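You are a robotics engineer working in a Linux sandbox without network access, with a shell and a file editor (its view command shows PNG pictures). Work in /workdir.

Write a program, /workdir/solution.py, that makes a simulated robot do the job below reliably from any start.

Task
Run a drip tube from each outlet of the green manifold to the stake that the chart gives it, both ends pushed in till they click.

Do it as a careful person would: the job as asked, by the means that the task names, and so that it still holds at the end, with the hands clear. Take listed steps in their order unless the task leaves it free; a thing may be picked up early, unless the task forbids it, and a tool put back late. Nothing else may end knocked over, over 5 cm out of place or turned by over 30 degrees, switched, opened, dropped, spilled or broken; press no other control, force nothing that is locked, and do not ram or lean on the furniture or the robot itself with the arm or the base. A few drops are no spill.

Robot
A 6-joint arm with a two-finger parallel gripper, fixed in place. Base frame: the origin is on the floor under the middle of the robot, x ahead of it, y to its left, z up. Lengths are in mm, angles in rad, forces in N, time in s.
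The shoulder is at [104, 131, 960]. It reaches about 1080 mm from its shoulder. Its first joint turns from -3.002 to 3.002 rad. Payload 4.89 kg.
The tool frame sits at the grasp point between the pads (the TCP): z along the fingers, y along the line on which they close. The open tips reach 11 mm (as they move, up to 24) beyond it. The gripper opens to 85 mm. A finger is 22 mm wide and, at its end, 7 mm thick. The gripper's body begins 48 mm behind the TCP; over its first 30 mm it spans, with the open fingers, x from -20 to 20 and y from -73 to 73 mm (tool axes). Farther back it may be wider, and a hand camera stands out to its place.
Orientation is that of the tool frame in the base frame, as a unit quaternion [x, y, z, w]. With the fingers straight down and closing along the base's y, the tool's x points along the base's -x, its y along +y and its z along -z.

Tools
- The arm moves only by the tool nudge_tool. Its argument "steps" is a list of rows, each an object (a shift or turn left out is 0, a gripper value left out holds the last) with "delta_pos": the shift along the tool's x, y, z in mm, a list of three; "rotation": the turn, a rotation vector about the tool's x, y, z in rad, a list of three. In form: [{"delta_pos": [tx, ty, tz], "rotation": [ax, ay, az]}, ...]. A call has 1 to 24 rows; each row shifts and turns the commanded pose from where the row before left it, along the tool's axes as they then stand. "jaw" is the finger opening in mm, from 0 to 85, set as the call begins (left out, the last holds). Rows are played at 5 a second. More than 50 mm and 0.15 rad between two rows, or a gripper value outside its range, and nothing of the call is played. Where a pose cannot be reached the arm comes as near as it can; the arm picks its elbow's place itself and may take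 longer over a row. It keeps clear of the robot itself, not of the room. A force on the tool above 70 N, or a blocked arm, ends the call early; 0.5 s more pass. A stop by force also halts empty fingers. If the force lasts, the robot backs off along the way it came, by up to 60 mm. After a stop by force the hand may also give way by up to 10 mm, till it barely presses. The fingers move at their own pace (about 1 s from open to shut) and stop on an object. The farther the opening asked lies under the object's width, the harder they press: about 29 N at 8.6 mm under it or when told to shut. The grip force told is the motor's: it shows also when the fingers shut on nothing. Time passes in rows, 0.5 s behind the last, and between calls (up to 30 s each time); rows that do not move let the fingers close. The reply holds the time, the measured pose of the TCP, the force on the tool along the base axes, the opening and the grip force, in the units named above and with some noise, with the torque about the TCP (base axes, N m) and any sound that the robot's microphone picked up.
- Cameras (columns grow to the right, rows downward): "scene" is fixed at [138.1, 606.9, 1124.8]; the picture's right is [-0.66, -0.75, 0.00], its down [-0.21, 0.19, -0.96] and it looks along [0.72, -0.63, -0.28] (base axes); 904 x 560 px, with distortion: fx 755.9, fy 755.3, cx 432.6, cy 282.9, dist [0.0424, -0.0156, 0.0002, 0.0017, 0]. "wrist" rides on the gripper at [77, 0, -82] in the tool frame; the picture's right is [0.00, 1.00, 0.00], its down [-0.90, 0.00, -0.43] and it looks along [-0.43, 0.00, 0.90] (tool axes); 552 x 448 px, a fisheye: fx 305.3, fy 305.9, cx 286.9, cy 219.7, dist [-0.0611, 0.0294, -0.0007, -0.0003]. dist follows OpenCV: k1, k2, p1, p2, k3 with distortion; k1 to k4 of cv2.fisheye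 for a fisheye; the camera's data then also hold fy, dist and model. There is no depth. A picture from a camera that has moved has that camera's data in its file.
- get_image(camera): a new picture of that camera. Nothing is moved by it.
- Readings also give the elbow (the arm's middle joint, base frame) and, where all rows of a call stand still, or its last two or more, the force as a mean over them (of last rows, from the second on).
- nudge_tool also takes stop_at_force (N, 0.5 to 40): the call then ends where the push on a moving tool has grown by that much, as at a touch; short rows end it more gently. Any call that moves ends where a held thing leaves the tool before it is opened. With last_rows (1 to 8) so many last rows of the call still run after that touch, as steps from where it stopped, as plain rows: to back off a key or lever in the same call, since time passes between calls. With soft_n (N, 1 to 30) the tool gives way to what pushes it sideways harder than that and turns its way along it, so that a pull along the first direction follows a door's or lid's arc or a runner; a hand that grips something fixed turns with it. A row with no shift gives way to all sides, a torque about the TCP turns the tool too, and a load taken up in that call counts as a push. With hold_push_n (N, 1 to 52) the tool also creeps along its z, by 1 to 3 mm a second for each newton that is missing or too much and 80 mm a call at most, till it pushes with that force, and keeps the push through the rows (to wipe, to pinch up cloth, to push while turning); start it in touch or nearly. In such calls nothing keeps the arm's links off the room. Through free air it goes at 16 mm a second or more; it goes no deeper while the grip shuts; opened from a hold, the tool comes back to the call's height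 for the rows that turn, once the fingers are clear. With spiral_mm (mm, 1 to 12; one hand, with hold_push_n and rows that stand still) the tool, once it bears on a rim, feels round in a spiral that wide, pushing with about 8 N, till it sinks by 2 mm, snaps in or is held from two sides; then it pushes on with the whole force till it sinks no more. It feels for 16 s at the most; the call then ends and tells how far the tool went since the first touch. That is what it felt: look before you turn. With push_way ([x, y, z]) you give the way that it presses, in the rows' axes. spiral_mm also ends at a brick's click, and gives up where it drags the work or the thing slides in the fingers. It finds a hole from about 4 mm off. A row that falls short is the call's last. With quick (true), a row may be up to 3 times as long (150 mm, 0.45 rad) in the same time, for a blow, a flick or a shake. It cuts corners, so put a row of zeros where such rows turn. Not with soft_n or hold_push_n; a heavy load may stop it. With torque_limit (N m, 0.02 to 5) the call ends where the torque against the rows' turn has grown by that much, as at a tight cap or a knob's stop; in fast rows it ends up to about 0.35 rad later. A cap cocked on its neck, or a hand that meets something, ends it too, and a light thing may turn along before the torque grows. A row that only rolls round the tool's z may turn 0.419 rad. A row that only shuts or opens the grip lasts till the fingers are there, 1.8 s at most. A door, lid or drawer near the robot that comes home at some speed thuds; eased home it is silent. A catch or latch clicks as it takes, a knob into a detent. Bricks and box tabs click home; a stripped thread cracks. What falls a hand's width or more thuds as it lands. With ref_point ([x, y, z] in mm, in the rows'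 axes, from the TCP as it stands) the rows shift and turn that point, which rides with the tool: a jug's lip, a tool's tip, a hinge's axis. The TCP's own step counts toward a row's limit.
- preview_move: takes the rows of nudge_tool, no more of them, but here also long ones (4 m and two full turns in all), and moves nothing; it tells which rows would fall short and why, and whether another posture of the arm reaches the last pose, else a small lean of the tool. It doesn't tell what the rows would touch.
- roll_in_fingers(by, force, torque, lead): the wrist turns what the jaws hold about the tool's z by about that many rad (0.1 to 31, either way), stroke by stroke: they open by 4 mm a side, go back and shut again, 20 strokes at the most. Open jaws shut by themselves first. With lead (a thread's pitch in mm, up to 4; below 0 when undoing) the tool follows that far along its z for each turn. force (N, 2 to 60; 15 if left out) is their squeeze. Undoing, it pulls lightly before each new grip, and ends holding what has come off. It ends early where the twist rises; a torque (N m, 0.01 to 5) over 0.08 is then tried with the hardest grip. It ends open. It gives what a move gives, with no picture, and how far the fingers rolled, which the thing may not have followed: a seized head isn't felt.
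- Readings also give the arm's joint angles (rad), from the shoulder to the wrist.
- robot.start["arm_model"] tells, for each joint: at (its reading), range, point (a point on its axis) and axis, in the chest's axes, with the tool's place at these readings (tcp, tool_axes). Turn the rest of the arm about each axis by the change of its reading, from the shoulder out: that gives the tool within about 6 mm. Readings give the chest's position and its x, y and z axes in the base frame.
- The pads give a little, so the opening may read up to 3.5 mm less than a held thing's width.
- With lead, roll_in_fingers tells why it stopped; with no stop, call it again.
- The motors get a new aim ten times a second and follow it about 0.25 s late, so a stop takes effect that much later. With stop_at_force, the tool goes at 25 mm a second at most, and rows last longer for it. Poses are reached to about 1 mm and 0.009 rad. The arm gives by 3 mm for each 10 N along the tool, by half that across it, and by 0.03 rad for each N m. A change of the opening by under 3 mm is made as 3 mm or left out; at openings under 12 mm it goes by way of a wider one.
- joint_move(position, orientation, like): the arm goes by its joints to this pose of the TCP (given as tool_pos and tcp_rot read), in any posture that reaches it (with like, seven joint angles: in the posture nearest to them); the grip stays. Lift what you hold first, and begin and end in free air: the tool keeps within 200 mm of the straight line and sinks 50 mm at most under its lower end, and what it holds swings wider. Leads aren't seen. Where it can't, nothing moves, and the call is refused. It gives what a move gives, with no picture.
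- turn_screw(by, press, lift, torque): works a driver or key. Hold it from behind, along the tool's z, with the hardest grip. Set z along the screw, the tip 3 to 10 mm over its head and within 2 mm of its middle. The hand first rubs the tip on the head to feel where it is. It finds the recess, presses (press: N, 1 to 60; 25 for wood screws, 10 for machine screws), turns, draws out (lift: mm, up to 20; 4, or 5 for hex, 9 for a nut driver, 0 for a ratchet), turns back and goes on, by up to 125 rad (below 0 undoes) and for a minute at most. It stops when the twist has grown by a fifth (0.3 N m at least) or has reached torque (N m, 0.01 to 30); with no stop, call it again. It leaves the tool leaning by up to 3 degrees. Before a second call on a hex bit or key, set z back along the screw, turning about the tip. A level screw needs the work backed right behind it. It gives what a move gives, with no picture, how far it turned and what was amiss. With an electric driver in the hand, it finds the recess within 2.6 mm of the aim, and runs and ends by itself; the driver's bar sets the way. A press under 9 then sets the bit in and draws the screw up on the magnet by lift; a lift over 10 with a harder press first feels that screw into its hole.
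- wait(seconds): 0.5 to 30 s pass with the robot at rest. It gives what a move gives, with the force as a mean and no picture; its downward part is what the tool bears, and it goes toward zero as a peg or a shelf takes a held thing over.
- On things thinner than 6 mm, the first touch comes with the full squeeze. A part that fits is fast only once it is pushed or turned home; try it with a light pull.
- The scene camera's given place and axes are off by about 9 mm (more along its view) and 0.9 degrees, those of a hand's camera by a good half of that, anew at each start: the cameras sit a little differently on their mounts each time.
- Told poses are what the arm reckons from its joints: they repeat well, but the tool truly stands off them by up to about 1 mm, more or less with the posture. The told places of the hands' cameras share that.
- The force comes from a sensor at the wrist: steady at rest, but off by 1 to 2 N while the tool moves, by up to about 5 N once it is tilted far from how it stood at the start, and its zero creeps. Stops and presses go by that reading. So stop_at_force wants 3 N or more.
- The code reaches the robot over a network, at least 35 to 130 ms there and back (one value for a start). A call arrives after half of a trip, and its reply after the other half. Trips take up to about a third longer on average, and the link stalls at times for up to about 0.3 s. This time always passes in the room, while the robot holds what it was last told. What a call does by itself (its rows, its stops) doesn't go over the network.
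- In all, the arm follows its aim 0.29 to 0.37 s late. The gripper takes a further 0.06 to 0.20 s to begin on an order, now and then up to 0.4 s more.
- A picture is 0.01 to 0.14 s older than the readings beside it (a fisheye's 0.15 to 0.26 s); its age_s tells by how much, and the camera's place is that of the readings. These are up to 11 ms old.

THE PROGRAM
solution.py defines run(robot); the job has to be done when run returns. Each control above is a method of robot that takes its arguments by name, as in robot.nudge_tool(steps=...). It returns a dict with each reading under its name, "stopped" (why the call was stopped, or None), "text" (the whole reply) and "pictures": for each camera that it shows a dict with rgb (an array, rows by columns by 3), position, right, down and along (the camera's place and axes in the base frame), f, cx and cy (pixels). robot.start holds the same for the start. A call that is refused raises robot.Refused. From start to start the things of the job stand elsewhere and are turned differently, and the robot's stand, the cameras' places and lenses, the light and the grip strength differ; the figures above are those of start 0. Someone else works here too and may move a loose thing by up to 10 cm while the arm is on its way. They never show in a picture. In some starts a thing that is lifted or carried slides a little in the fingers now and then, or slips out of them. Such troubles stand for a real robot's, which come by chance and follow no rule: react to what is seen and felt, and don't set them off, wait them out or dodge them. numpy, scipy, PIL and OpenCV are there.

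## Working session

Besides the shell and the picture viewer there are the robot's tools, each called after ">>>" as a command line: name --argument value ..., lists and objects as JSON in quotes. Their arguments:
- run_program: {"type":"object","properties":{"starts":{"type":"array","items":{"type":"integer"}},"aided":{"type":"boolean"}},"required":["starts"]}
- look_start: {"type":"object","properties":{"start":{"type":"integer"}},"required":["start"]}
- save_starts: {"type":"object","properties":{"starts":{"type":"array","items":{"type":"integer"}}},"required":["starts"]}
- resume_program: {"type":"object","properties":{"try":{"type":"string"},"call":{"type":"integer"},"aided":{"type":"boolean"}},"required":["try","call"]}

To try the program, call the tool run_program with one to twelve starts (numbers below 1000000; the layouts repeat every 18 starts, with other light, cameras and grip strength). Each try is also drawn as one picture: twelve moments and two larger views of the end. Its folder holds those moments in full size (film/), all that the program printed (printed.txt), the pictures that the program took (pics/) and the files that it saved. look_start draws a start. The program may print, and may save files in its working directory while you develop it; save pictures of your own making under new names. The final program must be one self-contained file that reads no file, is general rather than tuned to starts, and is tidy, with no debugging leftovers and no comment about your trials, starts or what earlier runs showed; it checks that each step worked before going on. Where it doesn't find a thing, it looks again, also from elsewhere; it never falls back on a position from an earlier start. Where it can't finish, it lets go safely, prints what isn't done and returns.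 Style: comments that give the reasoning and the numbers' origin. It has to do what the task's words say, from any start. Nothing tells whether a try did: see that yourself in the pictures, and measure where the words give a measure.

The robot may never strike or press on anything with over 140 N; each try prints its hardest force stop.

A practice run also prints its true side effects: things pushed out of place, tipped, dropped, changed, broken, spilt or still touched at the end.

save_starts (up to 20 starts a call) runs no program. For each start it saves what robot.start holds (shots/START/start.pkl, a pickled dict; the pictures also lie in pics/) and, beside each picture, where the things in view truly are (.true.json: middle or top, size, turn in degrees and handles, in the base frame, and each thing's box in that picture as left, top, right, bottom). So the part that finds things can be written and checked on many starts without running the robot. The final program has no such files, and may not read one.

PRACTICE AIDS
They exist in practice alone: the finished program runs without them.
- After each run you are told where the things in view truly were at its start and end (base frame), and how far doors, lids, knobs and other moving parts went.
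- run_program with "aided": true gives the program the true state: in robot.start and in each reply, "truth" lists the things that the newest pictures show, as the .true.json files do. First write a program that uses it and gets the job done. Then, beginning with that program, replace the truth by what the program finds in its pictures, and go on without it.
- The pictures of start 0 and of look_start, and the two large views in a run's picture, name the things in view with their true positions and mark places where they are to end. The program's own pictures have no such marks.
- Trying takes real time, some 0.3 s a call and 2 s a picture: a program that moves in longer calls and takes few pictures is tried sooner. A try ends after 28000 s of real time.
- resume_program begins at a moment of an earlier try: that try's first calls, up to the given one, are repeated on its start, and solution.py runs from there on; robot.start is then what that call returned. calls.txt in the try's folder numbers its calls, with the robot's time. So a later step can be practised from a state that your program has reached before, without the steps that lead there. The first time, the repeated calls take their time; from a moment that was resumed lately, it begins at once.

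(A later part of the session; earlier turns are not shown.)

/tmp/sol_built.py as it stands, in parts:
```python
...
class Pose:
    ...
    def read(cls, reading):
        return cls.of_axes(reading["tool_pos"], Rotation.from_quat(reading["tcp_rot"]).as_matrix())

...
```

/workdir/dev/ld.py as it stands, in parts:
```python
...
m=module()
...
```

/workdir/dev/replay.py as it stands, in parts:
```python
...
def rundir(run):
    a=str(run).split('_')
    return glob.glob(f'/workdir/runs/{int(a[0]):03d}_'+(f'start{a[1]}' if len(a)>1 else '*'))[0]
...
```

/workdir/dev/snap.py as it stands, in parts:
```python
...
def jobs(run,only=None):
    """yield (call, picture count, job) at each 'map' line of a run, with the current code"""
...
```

```bash
cd /workdir/dev; cat snap.py; cat t_b107.py; sed -n 1,120p src/30_view.py
```

```text
from ld import *
import re,copy,time,cv2
def jobs(run,only=None):
    """yield (call, picture count, job) at each 'map' line of a run, with the current code"""
    d=rundir(run); L=open(d+'/out.txt').read().split('\n')
    c0=int(re.match(r'\[c(\d+)',[l for l in L if '] map' in l][0])[1])
    st=state(run,c0); R=Replay(run); j=m.Job(R); j.bench=j.eyes.bench=b=st['job']['bench']; j.lines=st['job']['lines']; j.eyes.mount=mount=st['mount']
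    files=picfiles(d,'wrist'); reads=[R.start]+[r for n,k,r in R.log if n=='get_image' and k['camera']=='wrist']
    allr=[R.start]+[r for n,k,r in R.log if 'wrist' in r['pictures']]; idx=[[i for i,a in enumerate(allr) if a is r][0] for r in reads]
    wood=b.place(m.grid(range(-290,-40,10),range(-550,550,10),0))
    def view(p):
        pic=load(files[idx[p]])
        if j.eyes.clear is None: j.eyes.clear=m.beside_hand(m.View(pic,mount),m.Pose.read([R.log[i-1][2] for i,e in enumerate(R.log) if e[2] is reads[p]][0]))
        return m.BenchView(pic,mount,wood,j.eyes.clear)
    j.view=view; k=-1
    for l in L:
        for port in b.outlets+b.stakes:
            if '] pushed '+port.name in l: port.plugged=True; port.clicked='snap' in l
            if 'come out of '+port.name in l: port.plugged=port.clicked=False
        if '] map' in l:
            k+=1; c,p=map(int,re.match(r'\[c(\d+) p(\d+)',l).groups())
            if only is None or only(k,c,j):
                j.snapshot=m.Snapshot(b,[view(q) for q in range(p-4,p+1)]); yield c,p,j
def loc(j,c): return c and (*j.bench.local(c.position).round().astype(int),round(m.wrap(c.heading-j.bench.heading)/m.DEG))
def ortho(j,scale=1.5):
    b=j.bench; P=b.place(m.grid(np.arange(110,-380,-1/scale),np.arange(500,-500,-1/scale),2.5)); V=j.snapshot.views
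    w=np.array([v.sees(P)*1e3-m.norm(P-v.position) for v in V]).argmax(0)
    im=np.take_along_axis(np.array([v.sample(P) for v in V]),w[None,...,None],0)[0].astype(np.uint8)[...,::-1].copy()
    px=lambda p:tuple(((np.array([500,110])-b.local(p)[[1,0]])*scale).round().astype(int).tolist())
    return im,px
from snap import *
m.print=lambda *a,**k:None
for c,p,j in jobs('44_107',lambda k,c,j:c==156):
    s=j.snapshot; b=j.bench; seated=m.Connector.seated(b.outlets[2]); C=[seated]+s.loose
    M=np.array([s.trace(x,C) for x in C])
    for x,r in zip(C,M): print(loc(j,x),np.minimum(r,99).round())
    true=min(s.loose,key=lambda x:m.norm(b.local(x.position)-[-247,-307,6]))
    for x in (seated,true):
        print(loc(j,x))
        for length,paths,ways,costs in s.follow(x,440):
            if length%32==0: print('  ',length,b.local(paths[0,-1]).round(),costs[[0,-1]].round(1),len(costs))
    cv2.imwrite('/tmp/o.png',np.vstack([np.hstack([v.rgb[...,::-1] for v in s.views[1:4]]),np.hstack([(255*v.dark*v.clear).astype(np.uint8)[...,None].repeat(3,2) for v in s.views[1:4]])]))
# ---------------------------------------------------------------------------- pictures

class View:
    """A picture with its camera. `mount` corrects the told pose: a shift and a rotation
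    vector, both in the camera's axes."""

    def __init__(self, picture, mount=np.zeros(6)):
        self.picture = picture
        self.rgb = picture["rgb"]
        u, _, vt = np.linalg.svd(np.array([picture["right"], picture["down"], picture["along"]]).T)
        self.position = picture["position"] + u @ vt @ mount[:3]
        self.axes = u @ vt @ Rotation.from_rotvec(mount[3:]).as_matrix()
        self.focal = np.array([picture["f"], picture.get("fy", picture["f"])])
        self.centre = np.array([picture["cx"], picture["cy"]])
        self.dist = np.array(picture.get("dist", np.zeros(5)), float)
        self.fisheye = picture.get("model") == "fisheye"

    def project(self, points):
        q = (np.asarray(points, float) - self.position) @ self.axes
        r = np.hypot(q[..., 0], q[..., 1]) + 1e-9
        if self.fisheye:
            t, terms = np.arctan2(r, q[..., 2]), self.dist[:4]
        else:
            t, terms = r / np.maximum(q[..., 2], 1e-3), self.dist[[0, 1, 4]]
        bent = t * np.polyval([*terms[::-1], 1], t * t)
        return q[..., :2] * (bent / r)[..., None] * self.focal + self.centre

    def rays(self, pixels):
        pixels = np.asarray(pixels, float)
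        undistort = cv2.fisheye.undistortPoints if self.fisheye else cv2.undistortPoints
        flat = undistort(((pixels - self.centre) / self.focal).reshape(-1, 1, 2), np.eye(3), self.dist)[:, 0]
        rays = np.c_[flat, np.ones(len(flat))] @ self.axes.T
        return (rays / norm(rays)[:, None]).reshape(pixels.shape[:-1] + (3,))

    def on_plane(self, pixels, point, normal=UP):
        rays = self.rays(pixels)
        return self.position + rays * ((point - self.position) @ normal / (rays @ normal))[..., None]

    def sample(self, points, layer=None):
        """Colours, or values of a layer of the picture, at an array of points; 0 outside it."""
        layer = self.rgb if layer is None else layer
        pixels = self.project(points).astype(np.float32)
        values = cv2.remap(np.asarray(layer, np.float32), pixels.reshape(-1, pixels.shape[-2], 2), None, cv2.INTER_LINEAR)
        return values.reshape(pixels.shape[:-1] + layer.shape[2:])


def triangulate(sightings):
    """The point nearest to the rays of (view, pixel) pairs."""
    across = [np.eye(3) - np.outer(ray, ray) for ray in (view.rays(pixel) for view, pixel in sightings)]
    return np.linalg.solve(sum(across), sum(a @ view.position for a, (view, _) in zip(across, sightings)))


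def disc(radius):
    return cv2.getStructuringElement(cv2.MORPH_ELLIPSE, (2 * radius + 1,) * 2)


def is_green(rgb):
    """The manifold's paint, about (40, 85, 55). Leaves have less blue than red."""
    r, g, b = np.moveaxis(np.asarray(rgb, np.float32), -1, 0)
    return (g > 1.35 * r + 3) & (g > 1.08 * b) & (b > 0.85 * r)


def find_outlet_row(view):
    """The outlets from left to right, or None: an evenly spaced, level row of white marks on
    green, with more marks (the numbers) above it. The nominal pitch gives their distance."""
    rgb = cv2.GaussianBlur(view.rgb, (0, 0), 0.7)
    green = is_green(rgb)
    solid = cv2.morphologyEx(green.astype(np.uint8), cv2.MORPH_CLOSE, disc(7))
    labels, count = ndimage.label(cv2.morphologyEx(solid, cv2.MORPH_OPEN, disc(3)))
    best, row = 0.12, None
    for label in 1 + np.flatnonzero(np.bincount(labels.ravel(), minlength=count + 1)[1:] > 400):
        hull = cv2.convexHull(np.argwhere(labels == label)[:, ::-1].astype(np.int32))
        patch = cv2.fillConvexPoly(np.zeros_like(solid), hull, 1) > 0
        white = patch & (rgb.min(2) > 1.2 * np.median(rgb[patch & green, 1]))
        marks, found = ndimage.label(white, np.ones((3, 3)))
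        share = np.bincount(marks.ravel(), minlength=found + 1)[1:] / patch.sum()
        kept = 1 + np.flatnonzero((share > 0.002) & (share < 0.05))
        if not LINES < len(kept) < 30:
            continue
        pixels = np.array(ndimage.center_of_mass(white, marks, kept))[:, ::-1]
        if view.rays(pixels)[:, 2].max() > -0.1:
            continue
        level = view.on_plane(pixels, view.position - UP) - view.position
        for a, b in itertools.permutations(level, 2):
            pitch = norm(b - a) / (LINES - 1)
            gaps = norm(np.linspace(a, b, LINES)[:, None] - level) / pitch
            above = np.cross(b - a, level - a)[:, 2] / norm(b - a) / pitch
            if np.cross(b, a)[2] > 0 and gaps.min(1).max() < best and (above > 0.4).sum() >= 4:
                best = gaps.min(1).max()
                row = view.position + level[gaps.argmin(1)] * OUTLET_PITCH / pitch
    return row


def find_dark_dots(view):
    """Pixels that may be holes, best first: spots darker than all of a ring round them."""
    light = cv2.GaussianBlur(view.rgb.max(2).astype(np.float32), (0, 0), 0.6)
    radii = np.array([2.5, 3.3, 4.3, 5.6, 7.3, 9.5])
    scores = []
    for radius in radii:
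        shifts = radius * np.array([ahead(a)[:2] * [1, 0.85] for a in np.arange(12) * 30 * DEG])
        ring = np.min([cv2.warpAffine(light, np.c_[np.eye(2), s], light.shape[::-1]) for s in shifts], 0)
        scores.append((ring - cv2.GaussianBlur(light, (0, 0), radius / 5)) / (ring + 30))
    score = np.max(scores, 0)
    peaks = np.argwhere((score > 0.3) & (score == cv2.dilate(score, disc(5))))
    return sorted((p[::-1].astype(float) for p in peaks), key=lambda p: -score[int(p[1]), int(p[0])])


def find_hole(view, guess, heading, search=5.0):
    """Pixel of the middle of the 6 mm hole near `guess` on an upright face, or None."""
    cell = 0.25
    x, y = np.meshgrid(*[np.arange(-search - 8, search + 8.1, cell)] * 2)
    face = view.sample(guess + x[..., None] * left(heading) + y[..., None] * UP).max(-1)
    r = np.hypot(*np.mgrid[-26:27, -26:27]) * cell

    def mean_over(image, where):
        return cv2.filter2D(image, -1, (where / where.sum()).astype(np.float32))

    rim = (r > 4.3) & (r < 6)
    dark, light = mean_over(face, r < 2), mean_over(face, rim)
    uneven = np.sqrt(np.maximum(mean_over(face * face, rim) - light ** 2, 0))
```

```bash
cd /workdir/dev; sed -n 120,257p src/30_view.py; cat src/60_eyes.py
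```

```text
    uneven = np.sqrt(np.maximum(mean_over(face * face, rim) - light ** 2, 0))
    score = np.where(np.hypot(x, y) <= search, (light - dark - 1.5 * uneven) / (light + 20), 0)
    peak = np.unravel_index(score.argmax(), score.shape)
    if score[peak] < 0.3:
        return None
    darkness = np.clip((0.6 - (face - dark[peak]) / (light[peak] - dark[peak])) / 0.4, 0, 1)
    cx, cy = x[peak], y[peak]
    for _ in range(3):
        weight = darkness * (np.hypot(x - cx, y - cy) < 4.5)
        cx, cy = np.average(x, weights=weight), np.average(y, weights=weight)
    return view.project(guess + cx * left(heading) + cy * UP)


def faces(view, port):
    """Whether a hole is near enough and seen squarely enough (within 60 degrees) to be measured."""
    sight = port.position - view.position
    return norm(sight) < 340 and sight @ ahead(port.heading) > 0.5 * norm(sight)


class Port:
    """An outlet or a stake's socket. A connector goes in along `heading`."""

    def __init__(self, position, heading):
        self.position, self.heading = position, heading
        self.name, self.tint = "", None
        self.plugged = self.clicked = False

    def point(self, inward, leftward=0.0, upward=0.0):
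        return self.position + np.array([inward, leftward, upward]) @ frame(self.heading)


def adjust(pictures, ports, mount):
    """Fit the hand camera's mount and the holes' places to all sightings. Returns the mount."""
    sightings = []
    for picture in pictures:
        view = View(picture, mount)
        pixels = {k: find_hole(view, p.position, p.heading, 7) for k, p in enumerate(ports) if faces(view, p)}
        seen = [k for k, pixel in pixels.items() if pixel is not None]
        if seen:
            sightings.append((picture, seen, np.array([pixels[k] for k in seen])))
    places = np.ravel([port.position for port in ports])

    def errors(x):
        points = x[6:].reshape(-1, 3)
        misses = [(View(pic, x[:6]).project(points[seen]) - pixels).ravel() for pic, seen, pixels in sightings]
        # Priors, weighed against 0.2 px: the mount is good to 3 mm and 6 mrad per axis.
        return np.concatenate(misses + [x[:3] * 0.2 / 3, x[3:6] * 0.2 / 0.006, (x[6:] - places) * 0.2 / 20])

    fit = least_squares(errors, np.r_[mount, places], loss="soft_l1", f_scale=0.3, x_scale="jac")
    for port, place in zip(ports, fit.x[6:].reshape(-1, 3)):
        port.position = place
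    print("adjust", fit.x[:3].round(2), (fit.x[3:6] / DEG).round(2), [len(s[1]) for s in sightings], np.abs(fit.fun).max().round(2), fit.fun.std().round(2))  # DEV
    return fit.x[:6]


def find_stakes(views, middle, heading):
    """Sockets of the stakes: dots that agree in three views and sit in an evenly coloured face."""
    dots = [find_dark_dots(view)[:40] for view in views]
    stakes = []
    for i, j in itertools.combinations(range(len(views)), 2):
        for a, b in itertools.product(dots[i], dots[j]):
            point = triangulate([(views[i], a), (views[j], b)])
            offset = point - middle
            if (norm(views[i].project(point) - a) > 2 or not 20 < offset[2] < 120
                    or abs(offset @ ahead(heading)) > 180 or (abs(offset @ left(heading)) < 120 and offset[2] < 50)
                    or any(norm(point - stake.position) < 20 for stake in stakes)):
                continue
            sightings = [(view, find_hole(view, point, heading, 3)) for view in views]
            sightings = [(view, pixel) for view, pixel in sightings if pixel is not None]
            if len(sightings) >= 2:
                stake = Port(triangulate(sightings), heading)
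                rings = [face_colours(view, stake) for view, _ in sightings]
                even = [ring for ring in rings if norm(ring.std(0)) < 0.15 * norm(ring.mean(0))]
                if len(even) >= 2:
                    stake.tint = tint(np.mean(even, (0, 1)))
                    stakes.append(stake)
    return stakes


def face_colours(view, port):
    """Colours on a ring of 8 mm round a hole: outside its rim, inside a stake's face."""
    angles = np.arange(0, 360, 15)[:, None] * DEG
    return view.sample(port.position + 8 * (np.cos(angles) * left(port.heading) + np.sin(angles) * UP))


def tint(colour):
    """A colour's hue as a vector: about 1 long for any vivid paint, short for white."""
    grey = colour.mean(-1, keepdims=True)
    return (colour - grey) / np.hypot(norm(colour - grey)[..., None], 0.3 * grey + 1)


def find_heads(view, planter):
    """Where a planter's sockets are now, or None: the shift and turn that put a small patch of
    its own colour at each stake's head, whose upper part shows best. Such a patch scores about 0.45."""
    heads = np.array([stake.point(STAKE_HALF, 0, 4) for stake in planter])
    middle = heads.mean(0)
    points = middle + grid(range(-240, 241), range(-240, 241), 0)
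    tints = tint(view.sample(points))
    alike = [np.float32(norm(tints - stake.tint) < 0.25) for stake in planter]
    patches = [cv2.GaussianBlur(layer, (0, 0), 10) - cv2.GaussianBlur(layer, (0, 0), 22) for layer in alike]
    best, places = 0.3, None
    for angle in np.arange(-30, 31) * DEG:
        turn = Rotation.from_rotvec(angle * UP)
        offsets = turn.apply(heads - middle).round().astype(int)
        score = np.mean([np.roll(patch, -offset[:2], (0, 1)) for patch, offset in zip(patches, offsets)], 0)
        if score.max() > best:
            best, moved = score.max(), points.reshape(-1, 3)[score.argmax()]
            places = {stake: moved + turn.apply(stake.position - middle) for stake in planter}
    print("heads", round(best, 2))  # DEV
    return places


def read_chart(view, middle, heading):
    """The swatches' tints for outlets 1 to 6, or None. The chart leans back behind the manifold.
    In each row, from the top, a line leads from the number to a swatch 0.8 rows past its end."""
    slope = np.cos(25 * DEG) * UP + np.sin(25 * DEG) * ahead(heading)
    sheet = middle + 150 * ahead(heading) + grid(range(320, -80, -1), range(380, -380, -1)) @ [slope, left(heading)]
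    rgb = cv2.GaussianBlur(view.sample(sheet), (0, 0), 2, sigmaY=0.7)
    light = rgb.max(2)
    ink = light < 0.8 * cv2.morphologyEx(light, cv2.MORPH_CLOSE, np.ones((11, 1)))
    labels, _ = ndimage.label(ink, np.ones((3, 3)))
    strokes = []
    for label, box in enumerate(ndimage.find_objects(labels), 1):
        y, x = (np.argwhere(labels[box] == label) + [box[0].start, box[1].start]).T
        if np.ptp(x) > 50:
            line = np.polyfit(x, y, 1)
            if np.std(y - np.polyval(line, x)) < 2.2:
                strokes.append([(end, np.polyval(line, end)) for end in (x.min(), x.max())])
    strokes = np.array(sorted(strokes, key=lambda stroke: stroke[1][1]))
    for (_, first), (_, last) in itertools.combinations(strokes, 2):
        pitch = norm(last - first) / (LINES - 1)
        gaps = norm(np.linspace(first, last, LINES)[:, None] - strokes[:, 1])
        if gaps.min(1).max() < 0.25 * pitch:
            starts, ends = strokes[gaps.argmin(1)].swapaxes(0, 1)
            spots = ends + 0.8 * pitch * (ends - starts) / norm(ends - starts)[:, None]
            return np.array([tint(cv2.getRectSubPix(rgb, (7, 7), tuple(spot)).mean((0, 1))) for spot in spots])
    return None


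# ---------------------------------------------------------------------------- looking round

class Surveyor:
    """Takes the hand camera to where it can measure things, and keeps `bench` up to date."""

    def __init__(self, robot, arm):
        self.robot, self.arm = robot, arm
        self.mount = np.zeros(6)
        self.bench = self.clear = None

    def look(self, *way, **options):
        """Go along the way, let the arm settle (pictures are up to 0.26 s old) and take a picture."""
        if way:
            self.arm.move(*way, rest=6, **options)
        reply = self.robot.get_image(camera="wrist")
        self.arm.heard += reply.get("heard", "")
        return View(reply["pictures"]["wrist"], self.mount)

    def viewpoint(self, target, distance, heading, tilt, roll=0.0, below=0.0):
        """The pose from which the hand camera has the target `below` rad under its axis, where
        the fingers don't hide it."""
        sight = np.array([-np.sin(CAMERA_LEAN - below), 0, np.cos(CAMERA_LEAN - below)])
        return self.arm.within_reach(Pose(target, heading, tilt, roll).carrying(CAMERA + distance * sight))

    def rise(self):
        if self.bench and self.arm.aim.position[2] < self.bench.top + TRAVEL_HEIGHT - 5:
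            self.arm.move(self.arm.within_reach(self.arm.aim.at_height(self.bench.top + TRAVEL_HEIGHT)), step=30)

    def survey(self):
        """Measure all ports. Returns the lines as (outlet, stake) pairs."""
        pictures = self.measure_outlets(self.find_manifold())
        bench = self.bench
        for side, attempt in zip((1, -1, -1, 1, 1, -1), (0, 0, 1, 1, 2, 2)):
            if len(bench.stakes) < LINES:
                found, views = self.scan_planter(side, attempt)
                bench.stakes += [new for new in found if all(norm(new.position - s.position) > 20 for s in bench.stakes)]
                pictures += [view.picture for view in views]
        if len(bench.stakes) < LINES:
            raise Trouble("not all stakes were found")
        bench.stakes = self.stakes_by_chart()
        self.mount = adjust(pictures, bench.outlets + bench.stakes, self.mount)
        for number, (outlet, stake) in enumerate(zip(bench.outlets, bench.stakes), 1):
            outlet.name, stake.name = f"outlet {number}", f"the stake of line {number}"
            row = sorted((s.position for s in bench.planter(bench.side(stake))), key=lambda p: bench.local(p)[1])
            stake.heading = heading_of(row[-1] - row[0]) - np.pi / 2
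        return list(zip(bench.outlets, bench.stakes))

    def find_manifold(self):
        """The outlets, to a cm or two. The hand pans at its starting height until it sees them."""
        height, shoulder = self.arm.aim.position[2], self.arm.shoulder
        # The scene camera is aimed at the work from about a metre, so the pan begins there.
        scene = self.robot.start["pictures"]["scene"]
        likely = scene["position"] + 1000 * np.array(scene["along"]) - shoulder
        for radius, pan in itertools.product((520, 620, 420), (0, 15, -15, 35, -35, 60, -60)):
            heading = heading_of(likely) + pan * DEG
            view = self.look(Pose(shoulder + radius * ahead(heading), heading, 22 * DEG).at_height(height))
            row = find_outlet_row(view)
            if row is not None:
                return row
        raise Trouble("the manifold was not found")

    def measure_outlets(self, row):
        """Measure the outlets and, by turning the hand about all axes, the camera's mount."""
        pictures, sightings = [], []
        for distance, turn, tilt, roll in ((300, 0, 25, 0), (240, 40, 15, 0), (230, 0, 20, -25), (210, 0, 38, 0),
                                           (230, 0, 20, 25), (240, -40, 15, 0), (200, 0, 12, 0)):
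            heading = heading_of(row[0] - row[-1]) - np.pi / 2
            view = self.look(self.viewpoint(row.mean(0), distance, heading + turn * DEG, tilt * DEG, roll * DEG))
            pictures.append(view.picture)
            seen = find_outlet_row(view)
            if seen is not None:
                sightings.append([(view, pixel) for pixel in view.project(seen)])
                row = np.array([triangulate(s) for s in zip(*sightings)]) if len(sightings) > 1 else seen
        if len(sightings) < 2:
            raise Trouble("the outlets could not be measured")
        outlets = [Port(place, heading) for place in row]
        for _ in range(2):
            self.mount = adjust(pictures, outlets, self.mount)
        heading = heading_of(outlets[0].position - outlets[-1].position) - np.pi / 2
        self.bench = Bench([Port(outlet.position, heading) for outlet in outlets])
        return pictures

    def scan_planter(self, side, attempt):
        """The free sockets on one side, and the views. Further attempts look from elsewhere."""
        bench = self.bench
        target = bench.place([(0, side * 265, 100), (-50, side * 330, 130), (20, side * 190, 140)][attempt])
        self.rise()
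        views = [self.look(self.viewpoint(target, distance, bench.heading + turn * DEG, tilt * DEG), jaw=85)
                 for distance, turn, tilt in ((250, 0, 30), (200, 25, 25), (200, -25, 25), (210, 0, 10))]
        return [stake for stake in find_stakes(views, bench.middle, bench.heading) if bench.side(stake) == side], views

    def stakes_by_chart(self):
        """The stakes in the order of the chart's swatches. Neighbouring paints' tints are 0.35 apart."""
        bench = self.bench
        for aside, distance in itertools.product((30, 110, -60), (380, 430)):
            target = bench.place([130, aside, 130])
            view = self.look(self.viewpoint(target, distance, bench.heading, 42 * DEG, below=6 * DEG))
            swatches = read_chart(view, bench.middle, bench.heading)
            if swatches is not None:
                gaps = norm(swatches[:, None] - [stake.tint for stake in bench.stakes])
                rows, chosen = linear_sum_assignment(gaps ** 2)
                print("chart", gaps[rows, chosen], [round(bench.local(bench.stakes[k].position)[1]) for k in chosen])  # DEV
                if gaps[rows, chosen].max() < 0.35:
                    return [bench.stakes[k] for k in chosen]
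        raise Trouble("the chart could not be read")

    def follow_planter(self, side):
        """Find where a planter stands now, looking from elsewhere if need be. Returns a square view of it."""
        bench, planter = self.bench, self.bench.planter(side)
        self.rise()
        for distance, aside in ((250, 0), (300, 0), (330, 80), (330, -80), (250, 0)):
            middle = np.mean([stake.position for stake in planter], 0)
            view = self.look_down(middle + aside * left(bench.heading), distance, bench.heading, 25 * DEG)
            places = find_heads(view, planter)
            if places:
                move_planter(planter, places)
                if norm(np.mean(list(places.values()), 0) - middle) < 25:
                    return view
        raise Trouble("a planter was not found again")

    def look_down(self, target, distance, heading, tilt):
        return self.look_at_bench(self.viewpoint(target, distance, heading, tilt, below=15 * DEG), JAW_OPEN)

    def look_at_bench(self, pose, jaw):
        view = self.look(pose, jaw=jaw)
        if self.clear is None:
            self.clear = beside_hand(view, self.arm.pose)
        wood = self.bench.place(grid(range(-290, -40, 10), range(-550, 550, 10), 0))
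        return BenchView(view.picture, self.mount, wood, self.clear)

    def sweep(self, depth):
        """Five views along the bench, from three slants by turns so that every tube shows parallax."""
        bench = self.bench
        stations = [(340, 6), (170, -10), (0, 18), (-170, -10), (-340, 6)]
        if bench.local(self.arm.aim.position)[1] < 0:
            stations.reverse()
        self.rise()
        views = [self.look_down(bench.place([depth, aside, 0]), 350, bench.heading, tilt * DEG) for aside, tilt in stations]
        if bench.edge is None:
            bench.find_edge(views)
        return views

    def inspect(self, connector):
        """Measure a connector from close by, in two views from either side of it."""
        top, heading = self.bench.top, connector.heading + np.pi * self.bench.points_back(connector.heading)
        distance = 255 + max(0, top - connector.position[2])
        views = [self.look_down(connector.position + side * left(heading), distance, heading, 0) for side in (60, -60)]
        fit = fit_connector(views, connector, False)
        print("inspect", self.bench.local(fit.position), round(fit.pitch / DEG, 1), round(fit.match, 2), fit.position - connector.position)  # DEV
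        if fit.match < 0.5 or norm(fit.position - connector.position) > 20:
            raise Trouble("the connector is no longer where it was seen")
        if fit.position[2] < top + BODY_RADIUS + 2.2 and abs(fit.pitch) < 5 * DEG:
            fit = fit_connector(views, fit.laid_on(top), True)
        return fit


def move_planter(planter, places):
    """Shift a planter's stakes so that some come to their new places; with two, turn it as well."""
    old, new = (np.array(points)[:, :2] @ [1, 1j] for points in ([s.position for s in places], list(places.values())))
    turn = np.angle(np.vdot(old - old.mean(), new - new.mean())) if len(places) > 1 else 0.0
    print("planter", np.round(new - old, 1), round(turn / DEG, 1))  # DEV
    for stake in planter:
        moved = new.mean() + (stake.position[:2] @ [1, 1j] - old.mean()) * np.exp(1j * turn)
        stake.position = np.array([moved.real, moved.imag, stake.position[2]])
        stake.heading += turn
```

```bash
cd /workdir/dev; cat src/10_head.py src/20_arm.py src/40_connector.py; cat brief.py; ls /workdir
```

```text
"""Run a drip tube from each outlet of the manifold to the stake that the chart gives it.

Lengths are in mm, angles in rad and forces in N. Positions are in the base frame.
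"""
import copy
import itertools

import cv2
import numpy as np
from scipy import ndimage
from scipy.optimize import least_squares, linear_sum_assignment
from scipy.spatial.transform import Rotation

DEG = np.pi / 180
UP = np.array([0.0, 0.0, 1.0])

# Nominal sizes of the parts, measured in pictures. They differ by some percent, so they
# only guide searches and set clearances; whatever has to fit is measured on the spot.
LINES = 6
OUTLET_PITCH, OUTLET_HEIGHT = 36.0, 40.0
STAKE_HALF = 13.0
TUBE_LENGTH = 428.0
# A connector along its axis, from the middle of its body: collar, body and barb.
COLLAR_END, BODY_HALF, BARB_TIP = -19.0, 11.0, 23.0
COLLAR_RADIUS, BODY_RADIUS, BARB_RADIUS, TUBE_RADIUS = 3.7, 6.5, 2.3, 2.5
BARB = BARB_TIP - BODY_HALF
# This deep in a hole, the barb is past the first of its two ridges and stays by itself.
FIRST_RIDGE = 5.8
# From the rear face of a connector that is in so far to the back of the stake's head.
SPAN = BODY_HALF + BARB_TIP - FIRST_RIDGE + 2 * STAKE_HALF

# The hand, measured in pictures: where the nearly shut fingers end along the tool's z, half
# their width, and the opening with which a connector is taken. Opened to SPAN they are shorter.
FINGER_END, FINGER_HALF, JAW_OPEN, SPAN_FINGER_END = 23.4, 11.0, 22.0, 19.3
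# Its outline at that opening: height over the fingertips, front x, rear x, half span along y.
HAND = np.array([(0, -11, 11, 19), (7, -11, 11, 24), (36, -11, 11, 25), (46, -14, 14, 43), (85, -19, 19, 64),
                 (101, -19, 19, 64), (103, -56, 100, 64), (150, -56, 100, 50)], float)
# The hand camera's place in the tool frame and its lean toward the fingers, from the robot's data.
CAMERA, CAMERA_LEAN = np.array([77.0, 0.0, -82.0]), np.arcsin(0.43)
# Rolled sideways by more than this, one pad barely reaches a lying connector's middle.
EASY_ROLL = 11 * DEG
# The arm gives this many mm for each N of a level push.
GIVE = 0.3
# With the TCP this high over the bench, the fingertips clear the stakes (115) and their plants.
TRAVEL_HEIGHT = 165.0
# A tube that hangs from the fingers ends this far under the TCP.
HANGING = TUBE_LENGTH + 57


class Trouble(Exception):
    """A step did not work out."""


def ahead(heading):
    """Level unit vector along a heading."""
    return np.array([np.cos(heading), np.sin(heading), 0.0])


def left(heading):
    """Level unit vector to the left of a heading."""
    return ahead(heading + np.pi / 2)


def frame(heading):
    """Rows: ahead, left and up."""
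    return np.array([ahead(heading), left(heading), UP])


def grid(*ranges):
    """All combinations of the values, as an array of points."""
    return np.stack(np.meshgrid(*ranges, indexing="ij"), -1).squeeze().astype(float)


def heading_of(vector):
    return np.arctan2(vector[1], vector[0])


def wrap(angle):
    return (angle + np.pi) % (2 * np.pi) - np.pi


def norm(vectors):
    return np.linalg.norm(vectors, axis=-1)


# ---------------------------------------------------------------------------- the arm

class Pose:
    """A pose of the tool. The hand faces along `heading`, its camera behind it; `tilt` swings
    the fingertips forward from straight down, and `roll` swings them to the left."""

    def __init__(self, position, heading, tilt=0.0, roll=0.0):
        self.position = np.array(position, float)
        self.heading, self.tilt, self.roll = heading, tilt, roll
        turn = Rotation.from_euler("ZXY", [heading, roll, -tilt])
        self.axes = turn.as_matrix() * [-1, 1, -1]

    @classmethod
    def of_axes(cls, position, axes):
        heading, roll, back = Rotation.from_matrix(axes * [-1, 1, -1]).as_euler("ZXY")
        return cls(position, heading, -back, roll)

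    @classmethod
    def read(cls, reading):
        return cls.of_axes(reading["tool_pos"], Rotation.from_quat(reading["tcp_rot"]).as_matrix())

    def turned(self, pivot, rotation_vector):
        turn = Rotation.from_rotvec(rotation_vector).as_matrix()
        return Pose.of_axes(pivot + turn @ (self.position - pivot), turn @ self.axes)

    def at(self, position):
        return Pose(position, self.heading, self.tilt, self.roll)

    def shifted(self, shift):
        return self.at(self.position + shift)

    def at_height(self, z):
        return self.at([*self.position[:2], z])

    def carrying(self, tool_point):
        """The pose that brings this point of the tool, not the TCP, to the position."""
        return self.shifted(-self.axes @ tool_point)

    def point(self, tool_points):
        return self.position + np.asarray(tool_points) @ self.axes.T


class Arm:
    """Turns poses into rows of nudge_tool. Rows count from the commanded pose, which no
    reading tells, so it is kept here as `aim`."""

    STILL = {"delta_pos": [0, 0, 0]}

    def __init__(self, robot):
        self.robot = robot
        self.reading = robot.start
        self.aim = Pose.read(robot.start)
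        self.heard = ""
        model = robot.start["arm_model"]
        point, axis = np.array(model["point"]), np.array(model["axis"])
        self.shoulder = point[0] + robot.start["chest position"]
        self.hand_length = (model["tcp"] - point[5]) @ axis[6]
        self.wrist_length = abs((point[6] - point[5]) @ axis[5])
        self.side_offset = (point[5] - point[0]) @ axis[1]
        self.length = norm(np.cross(point[[3, 4]] - point[[1, 3]], axis[1])).sum()
        self.turn_limit = model["range"][6][1]

    @property
    def pose(self):
        return Pose.read(self.reading)

    @property
    def opening(self):
        return self.reading["opening"]

    @property
    def force(self):
        return np.array(self.reading.get("mean force", self.reading["contact_force"]))

    def _plane(self, pose):
        """The wrist's middle as seen from the shoulder, and the heading of the arm's plane."""
        wrist = pose.position - self.hand_length * pose.axes[:, 2] - self.shoulder
        return wrist, heading_of(wrist) - np.arcsin(min(1, self.side_offset / norm(wrist[:2])))

    def spare_reach(self, pose):
        """By how much upper arm and forearm are short of being stretched straight."""
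        wrist, plane = self._plane(pose)
        link = np.cross(pose.axes[:, 2], left(plane))
        return self.length - norm(wrist - self.wrist_length * link / norm(link))

    def can_approach(self, pose):
        """Whether the hand can come to a pose from 80 mm back along its fingers."""
        return self.spare_reach(pose) > 8 and self.spare_reach(pose.carrying([0, 0, 80])) > 4

    def within_reach(self, pose, spare=10):
        """The pose, drawn back toward the shoulder if the arm is too short for it."""
        while self.spare_reach(pose) < spare:
            pose = pose.shifted(-ahead(heading_of(pose.position - self.shoulder)))
        return pose

    def heading_toward(self, pose, side):
        """The pose's heading as near as the last joint allows. Pointing back at the robot, the hand
        keeps to the given side, since the way round by the other would coil a plugged tube."""
        plane = self._plane(pose)[1]
        turn = wrap(pose.heading - plane - side * 45 * DEG) + side * 45 * DEG
        return plane + np.clip(turn, 0.2 - self.turn_limit, self.turn_limit - 0.2)

    def _angles(self, pose):
        """Heading, tilt and roll, the heading counted so that the last joint stays in range."""
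        plane = self._plane(pose)[1]
        limit = self.turn_limit - 0.05
        return np.array([plane + np.clip(wrap(pose.heading - plane), -limit, limit), pose.tilt, pose.roll])

    def move(self, *way, step=48.0, turn_step=0.145, rest=0, **options):
        """Go straight from pose to pose and stand for `rest` rows. False if stopped or out of reach."""
        poses = [self.aim]
        for goal in way:
            start, a, b = poses[-1].position, self._angles(poses[-1]), self._angles(goal)
            turn = np.abs(b - a).sum()
            count = int(max(1, np.ceil(norm(goal.position - start) / step), np.ceil(turn / turn_step)))
            for t in np.arange(1, count + 1) / count:
                poses.append(Pose(start + t * (goal.position - start), *(a + t * (b - a))))
        rows = [{"delta_pos": ((q.position - p.position) @ p.axes).tolist(),
                 "rotation": Rotation.from_matrix(p.axes.T @ q.axes).as_rotvec().round(7).tolist()}
                for p, q in zip(poses, poses[1:])] + [self.STILL] * rest
        for first in range(0, len(rows), 24):
            self.reading = self.robot.nudge_tool(steps=rows[first:first + 24], **options)
            self.heard += self.reading.get("heard", "")
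            self.aim = poses[min(first + 24, len(poses) - 1)]
            stopped = self.reading["stopped"]
            astray = "out of reach" in self.reading["text"] or not np.allclose(self.pose.axes, self.aim.axes, atol=0.1)
            if stopped or astray:
                turned = astray or "measured one" in stopped or not np.allclose(poses[0].axes, self.aim.axes, atol=1e-4)
                self.aim = self.pose if turned else self.aim.at(self.pose.position)
                return False
        # Each pose is reached with a scatter under 1 mm, which is averaged; more is a real offset.
        error = self.pose.position - self.aim.position
        if "hold_push_n" in options:
            self.aim = self.aim.shifted(error)
        elif way and norm(self.force) < 4:
            self.aim = self.aim.shifted(error * (1.0 if norm(error) > 2.5 else 0.25))
        return True

    def glide(self, goal, rows, arch=0.0):
        """Go over an arch with a smooth start and stop, so that a hanging tube does not swing."""
        start, a, b = self.aim.position, self._angles(self.aim), self._angles(goal)
        return self.move(*(Pose(start + t * (goal.position - start) + 4 * t * (1 - t) * arch * UP, *(a + t * (b - a)))
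                           for t in (1 - np.cos(np.linspace(0, np.pi, rows + 1)[1:])) / 2))

    def grip(self, jaw):
        """Set the opening and wait for the fingers, which take 5 rows from open to shut."""
        self.move(rest=2 + int(abs(self.opening - jaw) / 17), jaw=jaw)


# ---------------------------------------------------------------------------- connectors

class BenchView(View):
    """A picture of the bench with two layers: `grey`, about 1 on connectors, and `dark`,
    about 1 on tubes. Both are 0 on the wood, whose colour is taken at the given points."""

    def __init__(self, picture, mount, bench_points, clear):
        super().__init__(picture, mount)
        colours = self.sample(bench_points).reshape(-1, 3)
        wood = np.median(colours[colours[:, 0] > 1.1 * colours[:, 2] + 10], 0)
        red, _, blue = np.moveaxis(self.rgb.astype(np.float32), -1, 0)
        # Blue in excess of the wood's share stays 0 in shadows; grey has some 0.4 of the wood's red.
        self.grey = (blue - red * wood[2] / wood[0]) / (0.4 * wood[0])
        self.dark = np.clip((0.6 - self.rgb.max(2) / wood[0]) / 0.3, 0, 1).astype(np.float32)
        self.clear = clear

    def sees(self, points):
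        """Whether points are in the picture, beside the hand, and near enough to show a tube."""
        return (self.sample(points, self.clear) > 0.99) & (norm(points - self.position) < 540)

    def shows_open(self, port):
        """Whether a port's hole shows, with no grey connector before it."""
        grey = self.sample(Connector.seated(port).point(np.arange(-14, -7)), self.grey).mean()
        print("open?", port.name, round(grey, 2))  # DEV
        return grey < 0.4 and find_hole(self, port.position, port.heading, 8) is not None


def beside_hand(view, pose):
    """A layer for all pictures of the hand camera: 0 where the hand hides the room, else 1."""
    rays = view.rays(grid(*map(np.arange, view.rgb.shape[:2]))[..., ::-1]) @ pose.axes
    eye = (view.position - pose.position) @ pose.axes
    hit = eye + rays * (FINGER_HALF - eye[0]) / np.minimum(rays[..., :1], -1e-3)
    span = np.interp(FINGER_END + 3 - hit[..., 2], HAND[:, 0], 1.1 * HAND[:, 3], left=-1)
    in_circle = rays @ (view.axes[:, 2] @ pose.axes) > np.cos(54 * DEG)
    return ((np.abs(hit[..., 1]) > span) & in_circle).astype(np.float32)


class Connector:
    """The middle of a connector's body, and the heading and rise of its barb."""

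    radius, behind = BODY_RADIUS, 0.0

    def __init__(self, position, heading, pitch=0.0, match=0.0):
        self.position, self.heading, self.pitch, self.match = np.array(position, float), heading, pitch, match
        self.axis = np.cos(pitch) * ahead(heading) + np.sin(pitch) * UP

    @classmethod
    def seated(cls, port):
        return cls(port.point(-BODY_HALF), port.heading)

    def laid_on(self, top):
        return Connector([*self.position[:2], top + BODY_RADIUS], self.heading, 0.0, self.match)

    def point(self, along):
        return self.position + np.multiply.outer(along, self.axis)

    def distance(self, points):
        """Roughly how far points are from its surface."""
        along = np.clip((points - self.position) @ self.axis, COLLAR_END, BARB_TIP)
        return norm(points - self.point(along)) - np.where(np.abs(along) < BODY_HALF, BODY_RADIUS, COLLAR_RADIUS)

    def outline(self, eye, rays):
        """How far inside the connector's silhouette each ray passes (below 0: outside)."""
        side = np.cross(rays, self.axis)
        sine, cosine = norm(side), rays @ self.axis
        offset = self.position - eye
        aside = np.abs(side @ offset) / sine
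        along = (cosine * (rays @ offset) - offset @ self.axis) / sine ** 2
        parts = []
        for back, front, radius in ((COLLAR_END, 0, COLLAR_RADIUS), (-BODY_HALF, BODY_HALF, BODY_RADIUS),
                                    (0, BARB_TIP, BARB_RADIUS)):
            bulge = np.abs(cosine) * np.sqrt(np.maximum(radius ** 2 - aside ** 2, 0))
            parts.append(np.minimum(radius - aside, np.minimum(along - back, front - along) * sine + bulge))
        return np.max(parts, 0)


class Stretch(Connector):
    """A bit of tube that the hand may take instead of the connector, which is `behind` mm
    ahead of it; below 0, the stretch is faced the other way."""

    radius = TUBE_RADIUS

    def __init__(self, front, rear, behind):
        super().__init__((front + rear) / 2, heading_of(front - rear), np.arcsin((front - rear)[2] / norm(front - rear)))
        self.behind = behind


def fit_connector(views, guess, lying, up_to=np.inf):
    """Fit the silhouette to the views' grey layers. `lying` holds height and pitch at the
    guess; what lies beyond `up_to` along its axis is left out. The result's `match` is the
    mean correlation."""
    patches = []
    for view in views:
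        middle = view.project(guess.position)
        size = 34 * view.focal[0] / norm(guess.position - view.position)
        columns, rows = (np.arange(max(0, int(m - size)), min(limit, int(m + size)))
                         for m, limit in zip(middle, view.grey.shape[::-1]))
        if not view.sees(guess.position[None])[0]:
            continue
        pixels = np.stack(np.meshgrid(columns, rows), -1)
        rays, along = view.rays(pixels), (view.on_plane(pixels, guess.position) - guess.position) @ guess.axis
        near = (guess.outline(view.position, rays) > -6) & (along < up_to)
        patches.append((view.position, rays[near], view.grey[np.ix_(rows, columns)][near], 34 / size))
    if not patches:
        return Connector(guess.position, guess.heading, guess.pitch)

    def placed(x):
        x = np.r_[x, 0, 0]
        return Connector(guess.position + x[[0, 1, 3]], guess.heading + x[2] / 20, guess.pitch + x[4] / 20)

    def errors(x, blur):
        misses = []
        for eye, rays, grey, pixel in patches:
            model = np.tanh(placed(x).outline(eye, rays) / max(blur, 1.2 * pixel))
            model, grey = model - model.mean(), grey - grey.mean()
            misses.append(model / (norm(model) + 1e-6) - grey / (norm(grey) + 1e-6))
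        return misses

    x = np.zeros(3 if lying else 5)
    for blur in (3.0, 0.0):
        x = least_squares(lambda x: np.concatenate(errors(x, blur)), x, method="lm", ftol=1e-4, max_nfev=120).x
    connector = placed(x)
    connector.match = np.mean([1 - miss @ miss / 2 for miss in errors(x, 0.0)])
    return connector


def spot_connectors(views, points, possible):
    """Connectors that the first view shows over a grid of points (1 mm apart, at the height of
    a lying one's axis). The other views tell at which of the `possible` heights they are."""
    view = views[0]
    # In bluish light, black tubes show in the grey layer too.
    grey = view.sample(points, view.grey * (1 - view.dark))
    blob = (cv2.GaussianBlur(grey, (0, 0), 3.5) - cv2.GaussianBlur(grey, (0, 0), 12)) * view.sees(points)
    found = []
    for peak in np.argwhere((blob > 0.2) & (blob == cv2.dilate(blob, disc(5)))):
        centre = points[tuple(peak)]
        others = sorted((v for v in views[1:] if v.sees(centre[None])[0]), key=lambda v: norm(v.position - centre))[:2]
        if not others:
            continue
        heights = np.arange(-170, 110, 2.0)
        ray = centre + np.outer(heights, view.position - centre) / (view.position - centre)[2]
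        agreement = np.min([ndimage.uniform_filter1d(v.sample(ray, v.grey), 7) for v in others], 0)
        centre = ray[np.argmax(np.minimum(agreement, 0.7) * possible(ray) - np.abs(heights) / 600)]
        spokes = centre + np.array([np.outer(np.arange(-18, 19), ahead(h * DEG)) for h in range(0, 180, 10)])
        heading = 10 * DEG * np.minimum(view.sample(spokes, view.grey), 0.6).sum(1).argmax()
        fits = [fit_connector([view], Connector(centre, h), True) for h in (heading, heading + np.pi)]
        # The barb is thinner than the collar, and the tube leaves from the collar.
        best = max(fits, key=lambda c: c.match + 0.08 * view.sample(c.point(COLLAR_END - np.arange(2, 10)), view.dark).mean())
        if best.match > 0.55:
            found.append(fit_connector([view] + others, best, False))
    return found


import sys,re
from replay import rundir
import glob
for r in [x for a in sys.argv[1:] for x in ([a] if '_' in a else [a+'_'+d.split('start')[1] for d in sorted(glob.glob(f'/workdir/runs/{int(a):03d}_*'))])]:
    print('==',r); out=[]; last={}
    for l in open(rundir(r)+'/out.txt'):
        if '] ' not in l: print(l,end=''); continue
        h,t=l.strip().split('] ',1); h=' '.join(h[1:].split()[:2]); w=t.split()[0]; t=re.sub(' +',' ',t); last[w]=t
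        if w=='pushed': out.append(('o' if 'outlet' in t else 's')+re.search(r'\d',t)[0]+('' if 'snap' in t else '?'))
        elif w=='squeeze': out.append('Q'+re.search(r'\d',t)[0])
        elif w in('draw','rake'): out.append('<'+t[:22].replace('[','').replace('.','')+'>')
        elif w=='squeezed': out[-1]+='!' if 'snap' in t else '.'
        elif 'into the open first' in t: pass
        elif w in('Setback','Stopped:','Not','All','The','XX'):
            k=last.get('A') or last.get('B') or ''
            print(' '.join(out),'|',h,t.replace('Setback on the line from outlet','SB')[:70],'|',k[:50],'|',last.get('take','')[5:60]); out=[]
        elif w=='map': last={}
        elif w=='PLANTER': out.append('P')
dev
pics
runs
shots
solution.py
start0
```

```bash
cd /workdir/dev; cat ld.py; cat > mk_bset.py <<'E'
from snap import *
import pickle,glob,sys,os
m.print=lambda *a,**k:None
os.makedirs('/tmp/bset',exist_ok=True)
for n in sys.argv[1:]:
  for d in sorted(glob.glob(f'/workdir/runs/{int(n):03d}_*')):
    run=n+'_'+d.split('start')[1]
    L=open(rundir(run)+'/out.txt').read().split('\n'); B={}; last=None
    for l in L:
        if '] map' in l: last=int(re.match(r'\[c(\d+)',l)[1])
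        if '] B ' in l and last not in B: B[last]=l
    for c,p,j in jobs(run,lambda k,c,j:c in B):
        s=j.snapshot; line=[ln for ln in j.lines if ln[0].plugged!=ln[1].plugged][0]; port=line[0] if line[0].plugged else line[1]
        t=re.search(r'array\(\[(.*?)\]\)',B[c]); true=t and np.array([float(x) for x in t[1].split(',')])
        V=[dict(position=v.position,axes=v.axes,focal=v.focal,centre=v.centre,dist=v.dist,fisheye=v.fisheye,dark=(v.dark*255).round().astype(np.uint8),clear=v.clear.astype(np.uint8)) for v in s.views]
        b=j.bench
        pickle.dump(dict(run=run,c=c,V=V,true=true,loose=[(x.position,x.heading,x.pitch,x.match) for x in s.loose],port=(port.position,port.heading),outlets=[(o.position,o.heading) for o in b.outlets],edge=b.edge,line=B[c]),open(f'/tmp/bset/{run}_{c}.pkl','wb'))
    print(run,len(B),flush=True)
E
(OMP_NUM_THREADS=1 python3 mk_bset.py 44 42 > /tmp/b1.txt 2>&1 &) ; OMP_NUM_THREADS=1 timeout 570 python3 mk_bset.py 43 41 > /tmp/b2.txt 2>&1; cat /tmp/b1.txt /tmp/b2.txt | tr '\n' ' '
```

```text
import sys,pickle,io
from replay import *
from state import job_at
m=module()
class U(pickle.Unpickler):
    def find_class(s,mod,n): return getattr(m,n) if mod=='sol' else super().find_class(mod,n)
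def state(run,call): return U(io.BytesIO(job_at(run,call))).load()
44_107 5 44_62 6 44_70 6 44_79 6 44_82 9 44_83 6 44_85 6 44_89 6 42_36 6 42_37 6 43_51 6 43_52 6 43_56 6 43_60 6 43_61 6 43_64 7 43_67 6 43_71 5 41_20 6 41_24 6 41_44 6 
```

```bash
cd /workdir/dev; python3 brief.py 44_82 44_85 | cut -c1-260; cat om.py | head -30; cat alog.py
```

```text
== 44_82
<rake 10 -32 131 3]> <draw 0 0 -45 320 6> | c81 p34 SB 3: the fingers did not get hold of one thing alone. | A [-45. 320. 6.] [-121. -123. 6.] 230 0 wait 3 [3, | True 0.0 [0.75 0. 6.44] tilt 34 roll -15 collar None
<draw 0 0 -72 202 6> | c103 p41 SB 3: the hand was stopped on its way down. | A [-72. 202. 6.] [ -53. -245. 6.] 232 104 wait 3 [ | 
o3 s3 <draw 0 0 -45 323 6> | c286 p78 SB 5: the fingers did not get hold of one thing alone. | A [-45. 324. 6.] [-122. -120. 6.] 205 0 wait 2 [2, | True 0.0 [1.29 0. 6.88] tilt 34 roll -15 collar -18.25
<draw 0 0 -71 202 6> | c308 p85 SB 5: the hand was stopped on its way down. | A [-70. 202. 6.] [ -53. -245. 6.] 207 92 wait 2 [2 | 
o5 s5 <draw 0 0 -47 327 6> | c527 p130 SB 6: the fingers did not get hold of one thing alone. | A [-48. 326. 6.] [-137. -115. 6.] 180 0 wait 1 [1, | True 0.0 [1.14 0. 9.69] tilt 14 roll -20 collar -19.5
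<draw 0 0 -71 201 6> | c549 p137 SB 6: the hand was stopped on its way down. | A [-70. 202. 6.] [ -53. -245. 6.] 182 96 wait 1 [1 | 
<draw 24 43 -71 159 > o6 s6 <draw 0 0 -47 326 6> o4 | c817 p191 SB 4: the hand was stopped on its way down. | B (array([-205., 286., 6.]), 95) [ 4.71 32.22 153. | 
 | c838 p198 SB 4: the hand was stopped on its way down. | B (array([-205., 286., 6.]), 95) [ 4.87 32.09 156. | 
<draw 34 83 -194 205> s4 <draw 4 0 -223 255 6> o1 s1 o2 s2? P Q2! | c1386 p306 All lines are run, and every end has clicked. |  | 
== 44_85
<draw 0 0 -25 94 6]> o3 s3 o5 s5? P <draw 0 0 -64 229 6> P o6 P s6 P <draw 36 0 -100 200 > P <draw 12 0 -171 201 > P o4 P s4 P <draw 21 0 -118 306 > | c692 p148 SB 1: the hand was stopped on its way down. | A [-116. 306. 6.] [-197. -139. 6.] 244 64 wait 0 [ | 
P | c716 p156 SB 1: the hand was stopped on its way down. | A [-116. 305. 6.] [-197. -140. 6.] 511 64 wait 0 [ | 
P <draw 92 91 -109 225> P <draw 172 0 -144 288> | c769 p173 SB 1: the hand was stopped on its way down. | A [-145. 287. 6.] [-173. -166. 6.] 376 344 wait 0  | 
P P o1 P s1 P o2 P s2 P Q5! | c1126 p243 All lines are run, and every end has clicked. |  | 
# RUN:call,call ... -> overhead mosaics at those maps
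from snap import *
ims=[]
m.Snapshot.__init__=lambda s,b,v:s.__dict__.update(bench=b,views=v)
for arg in sys.argv[1:]:
    run,calls=arg.split(':'); calls=[int(x) for x in calls.split(',')]
    for c,p,j in jobs(run,lambda k,c,j:c in calls):
        im,px=ortho(j,0.72); cv2.putText(im,f'{run}:{c}',(4,16),0,.5,(0,255,255)); ims.append(im[40:])
if len(ims)%2: ims.append(ims[0]*0)
cv2.imwrite('/tmp/o.png',np.vstack([np.hstack(ims[i:i+2]) for i in range(0,len(ims),2)]))
import sys,re
from replay import rundir
for r in sys.argv[1:]:
    print('==',r)
    for l in open(rundir(r)+'/out.txt'):
        if '] ' not in l: continue
        h,t=l.strip().split('] ',1); t=re.sub(r'\[ ','[',re.sub(' +',' ',t)).replace('. ',' ').replace('.]',']'); w=t.split()[0]
        if w=='A': print('\n'+' '.join(h[1:].split()[:2]),t,end='')
        elif w in('draw','rake','put'): print(' |',t[:34],end='')
        elif w=='pushed' and 'outlet' in t: print(' |',t[7:15],end='')
    print()
```

```bash
cd /workdir/dev; d=$(ls -d ../runs/044_start82); grep -n -E "^\[c(7[5-9]|8[0-9]|9[0-9]|10[0-4]|80[0-9]|81[0-9]|82[0-9]|83[0-9]) " $d/out.txt | cut -c1-220; cat mm.py; cat calls.py
```

```text
15:[c81 p34 179s] take True 0.0 [0.75 0.   6.44] tilt 34 roll -15 collar None
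16:[c81 p34 179s] Setback on the line from outlet 3: the fingers did not get hold of one thing alone.
17:[c94 p39 200s] map  [(-53, -245, 6, -114, 0.97), (-123, 143, 6, 99, 0.96), (-88, 155, 6, 83, 0.96), (-122, -120, 6, -91, 0.96), (-94, -303, 6, -88, 0.96), (-72, 202, 6, 86, 0.96), (-156, 285, 6, 71, 0.95), (-43, 323, 
18:[c94 p39 200s] A [-72. 202.   6.] [ -53. -245.    6.] 232 104 wait 3 [3, 3, 3, 3, 4, 6]
19:[c98 p41 226s] inspect [-71.57 201.4    8.56] -0.0 0.92 [ 0.17 -0.24  2.06]
20:[c98 p41 226s] draw 0 0 [-72. 202.   6.]
21:[c103 p41 235s] Setback on the line from outlet 3: the hand was stopped on its way down.
140:[c808 p189 2103s] map snap [(-169, -216, 6, -72, 0.94), (-225, -201, 6, -85, 0.94), (-205, 286, 6, 95, 0.92), (-220, 226, 6, 91, 0.82)]
141:[c808 p189 2103s] B (array([-205.,  286.,    6.]), 95) [  4.71  32.22 153.07]
142:[c812 p191 2121s] inspect [-205.07  285.8     7.55] -1.1 0.92 [ 0.05 -0.69  1.05]
143:[c817 p191 2129s] Setback on the line from outlet 4: the hand was stopped on its way down.
144:[c829 p196 2148s] map snap [(-169, -217, 6, -72, 0.94), (-225, -201, 6, -83, 0.93), (-205, 286, 6, 95, 0.93), (-220, 225, 6, 91, 0.82)]
145:[c829 p196 2148s] B (array([-205.,  286.,    6.]), 95) [  4.87  32.09 156.11]
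146:[c833 p198 2167s] inspect [-204.99  285.8     7.7 ] -1.3 0.92 [ 0.1  -0.61  1.2 ]
147:[c838 p198 2175s] Setback on the line from outlet 4: the hand was stopped on its way down.
import sys; sys.path.insert(0,'/workdir/dev')
from replay import *
T=[]
for a in sys.argv[3:]:
    run,ps=a.split(':')
    for p in ps.split(','):
        cam='scene' if p[0]=='s' else 'wrist'; im=cv2.imread(picfiles(rundir(run),cam)[int(p.lstrip('s'))]); s=float(sys.argv[2])
        im=cv2.resize(im,(int(552*s),int(448*s)),interpolation=cv2.INTER_AREA); cv2.putText(im,f'{run}:{p}',(4,16),0,.5,(0,255,255)); T.append(im)
n=int(sys.argv[1])
while len(T)%n: T.append(T[0]*0)
cv2.imwrite('/tmp/o.png',np.vstack([np.hstack(T[i:i+n]) for i in range(0,len(T),n)]))
from ld import *
import re
run=sys.argv[1]; R=Replay(run); L=open(R.dir+'/out.txt').read().split('\n')
c0=int(re.match(r'\[c(\d+)',[l for l in L if '] map' in l][0])[1]); b=state(run,c0)['job']['bench']
for i in range(int(sys.argv[2]),int(sys.argv[3])):
    n,k,r=R.log[i]
    if n!='nudge_tool': continue
    q=m.Pose.read(r); st=r['stopped']
    extra=[x for x in r['text'].split('\n') if not re.match(r'(time|tool_pos|tcp_rot|contact_force|wrist_torque|opening|grip_force|joint angles|elbow|chest|mean force)',x)]
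    print(i+1,len(k['steps']),k.get('jaw',''),k.get('stop_at_force',''),b.local(q.position).round(),round(m.wrap(q.heading-b.heading)/m.DEG),round(q.tilt/m.DEG),round(q.roll/m.DEG),np.round(r['contact_force']),r['opening'],np.round(r['joint angles'],1) if len(sys.argv)>4 else '',' '.join(extra)[:int(sys.argv[4]) if len(sys.argv)>4 else 60])
```

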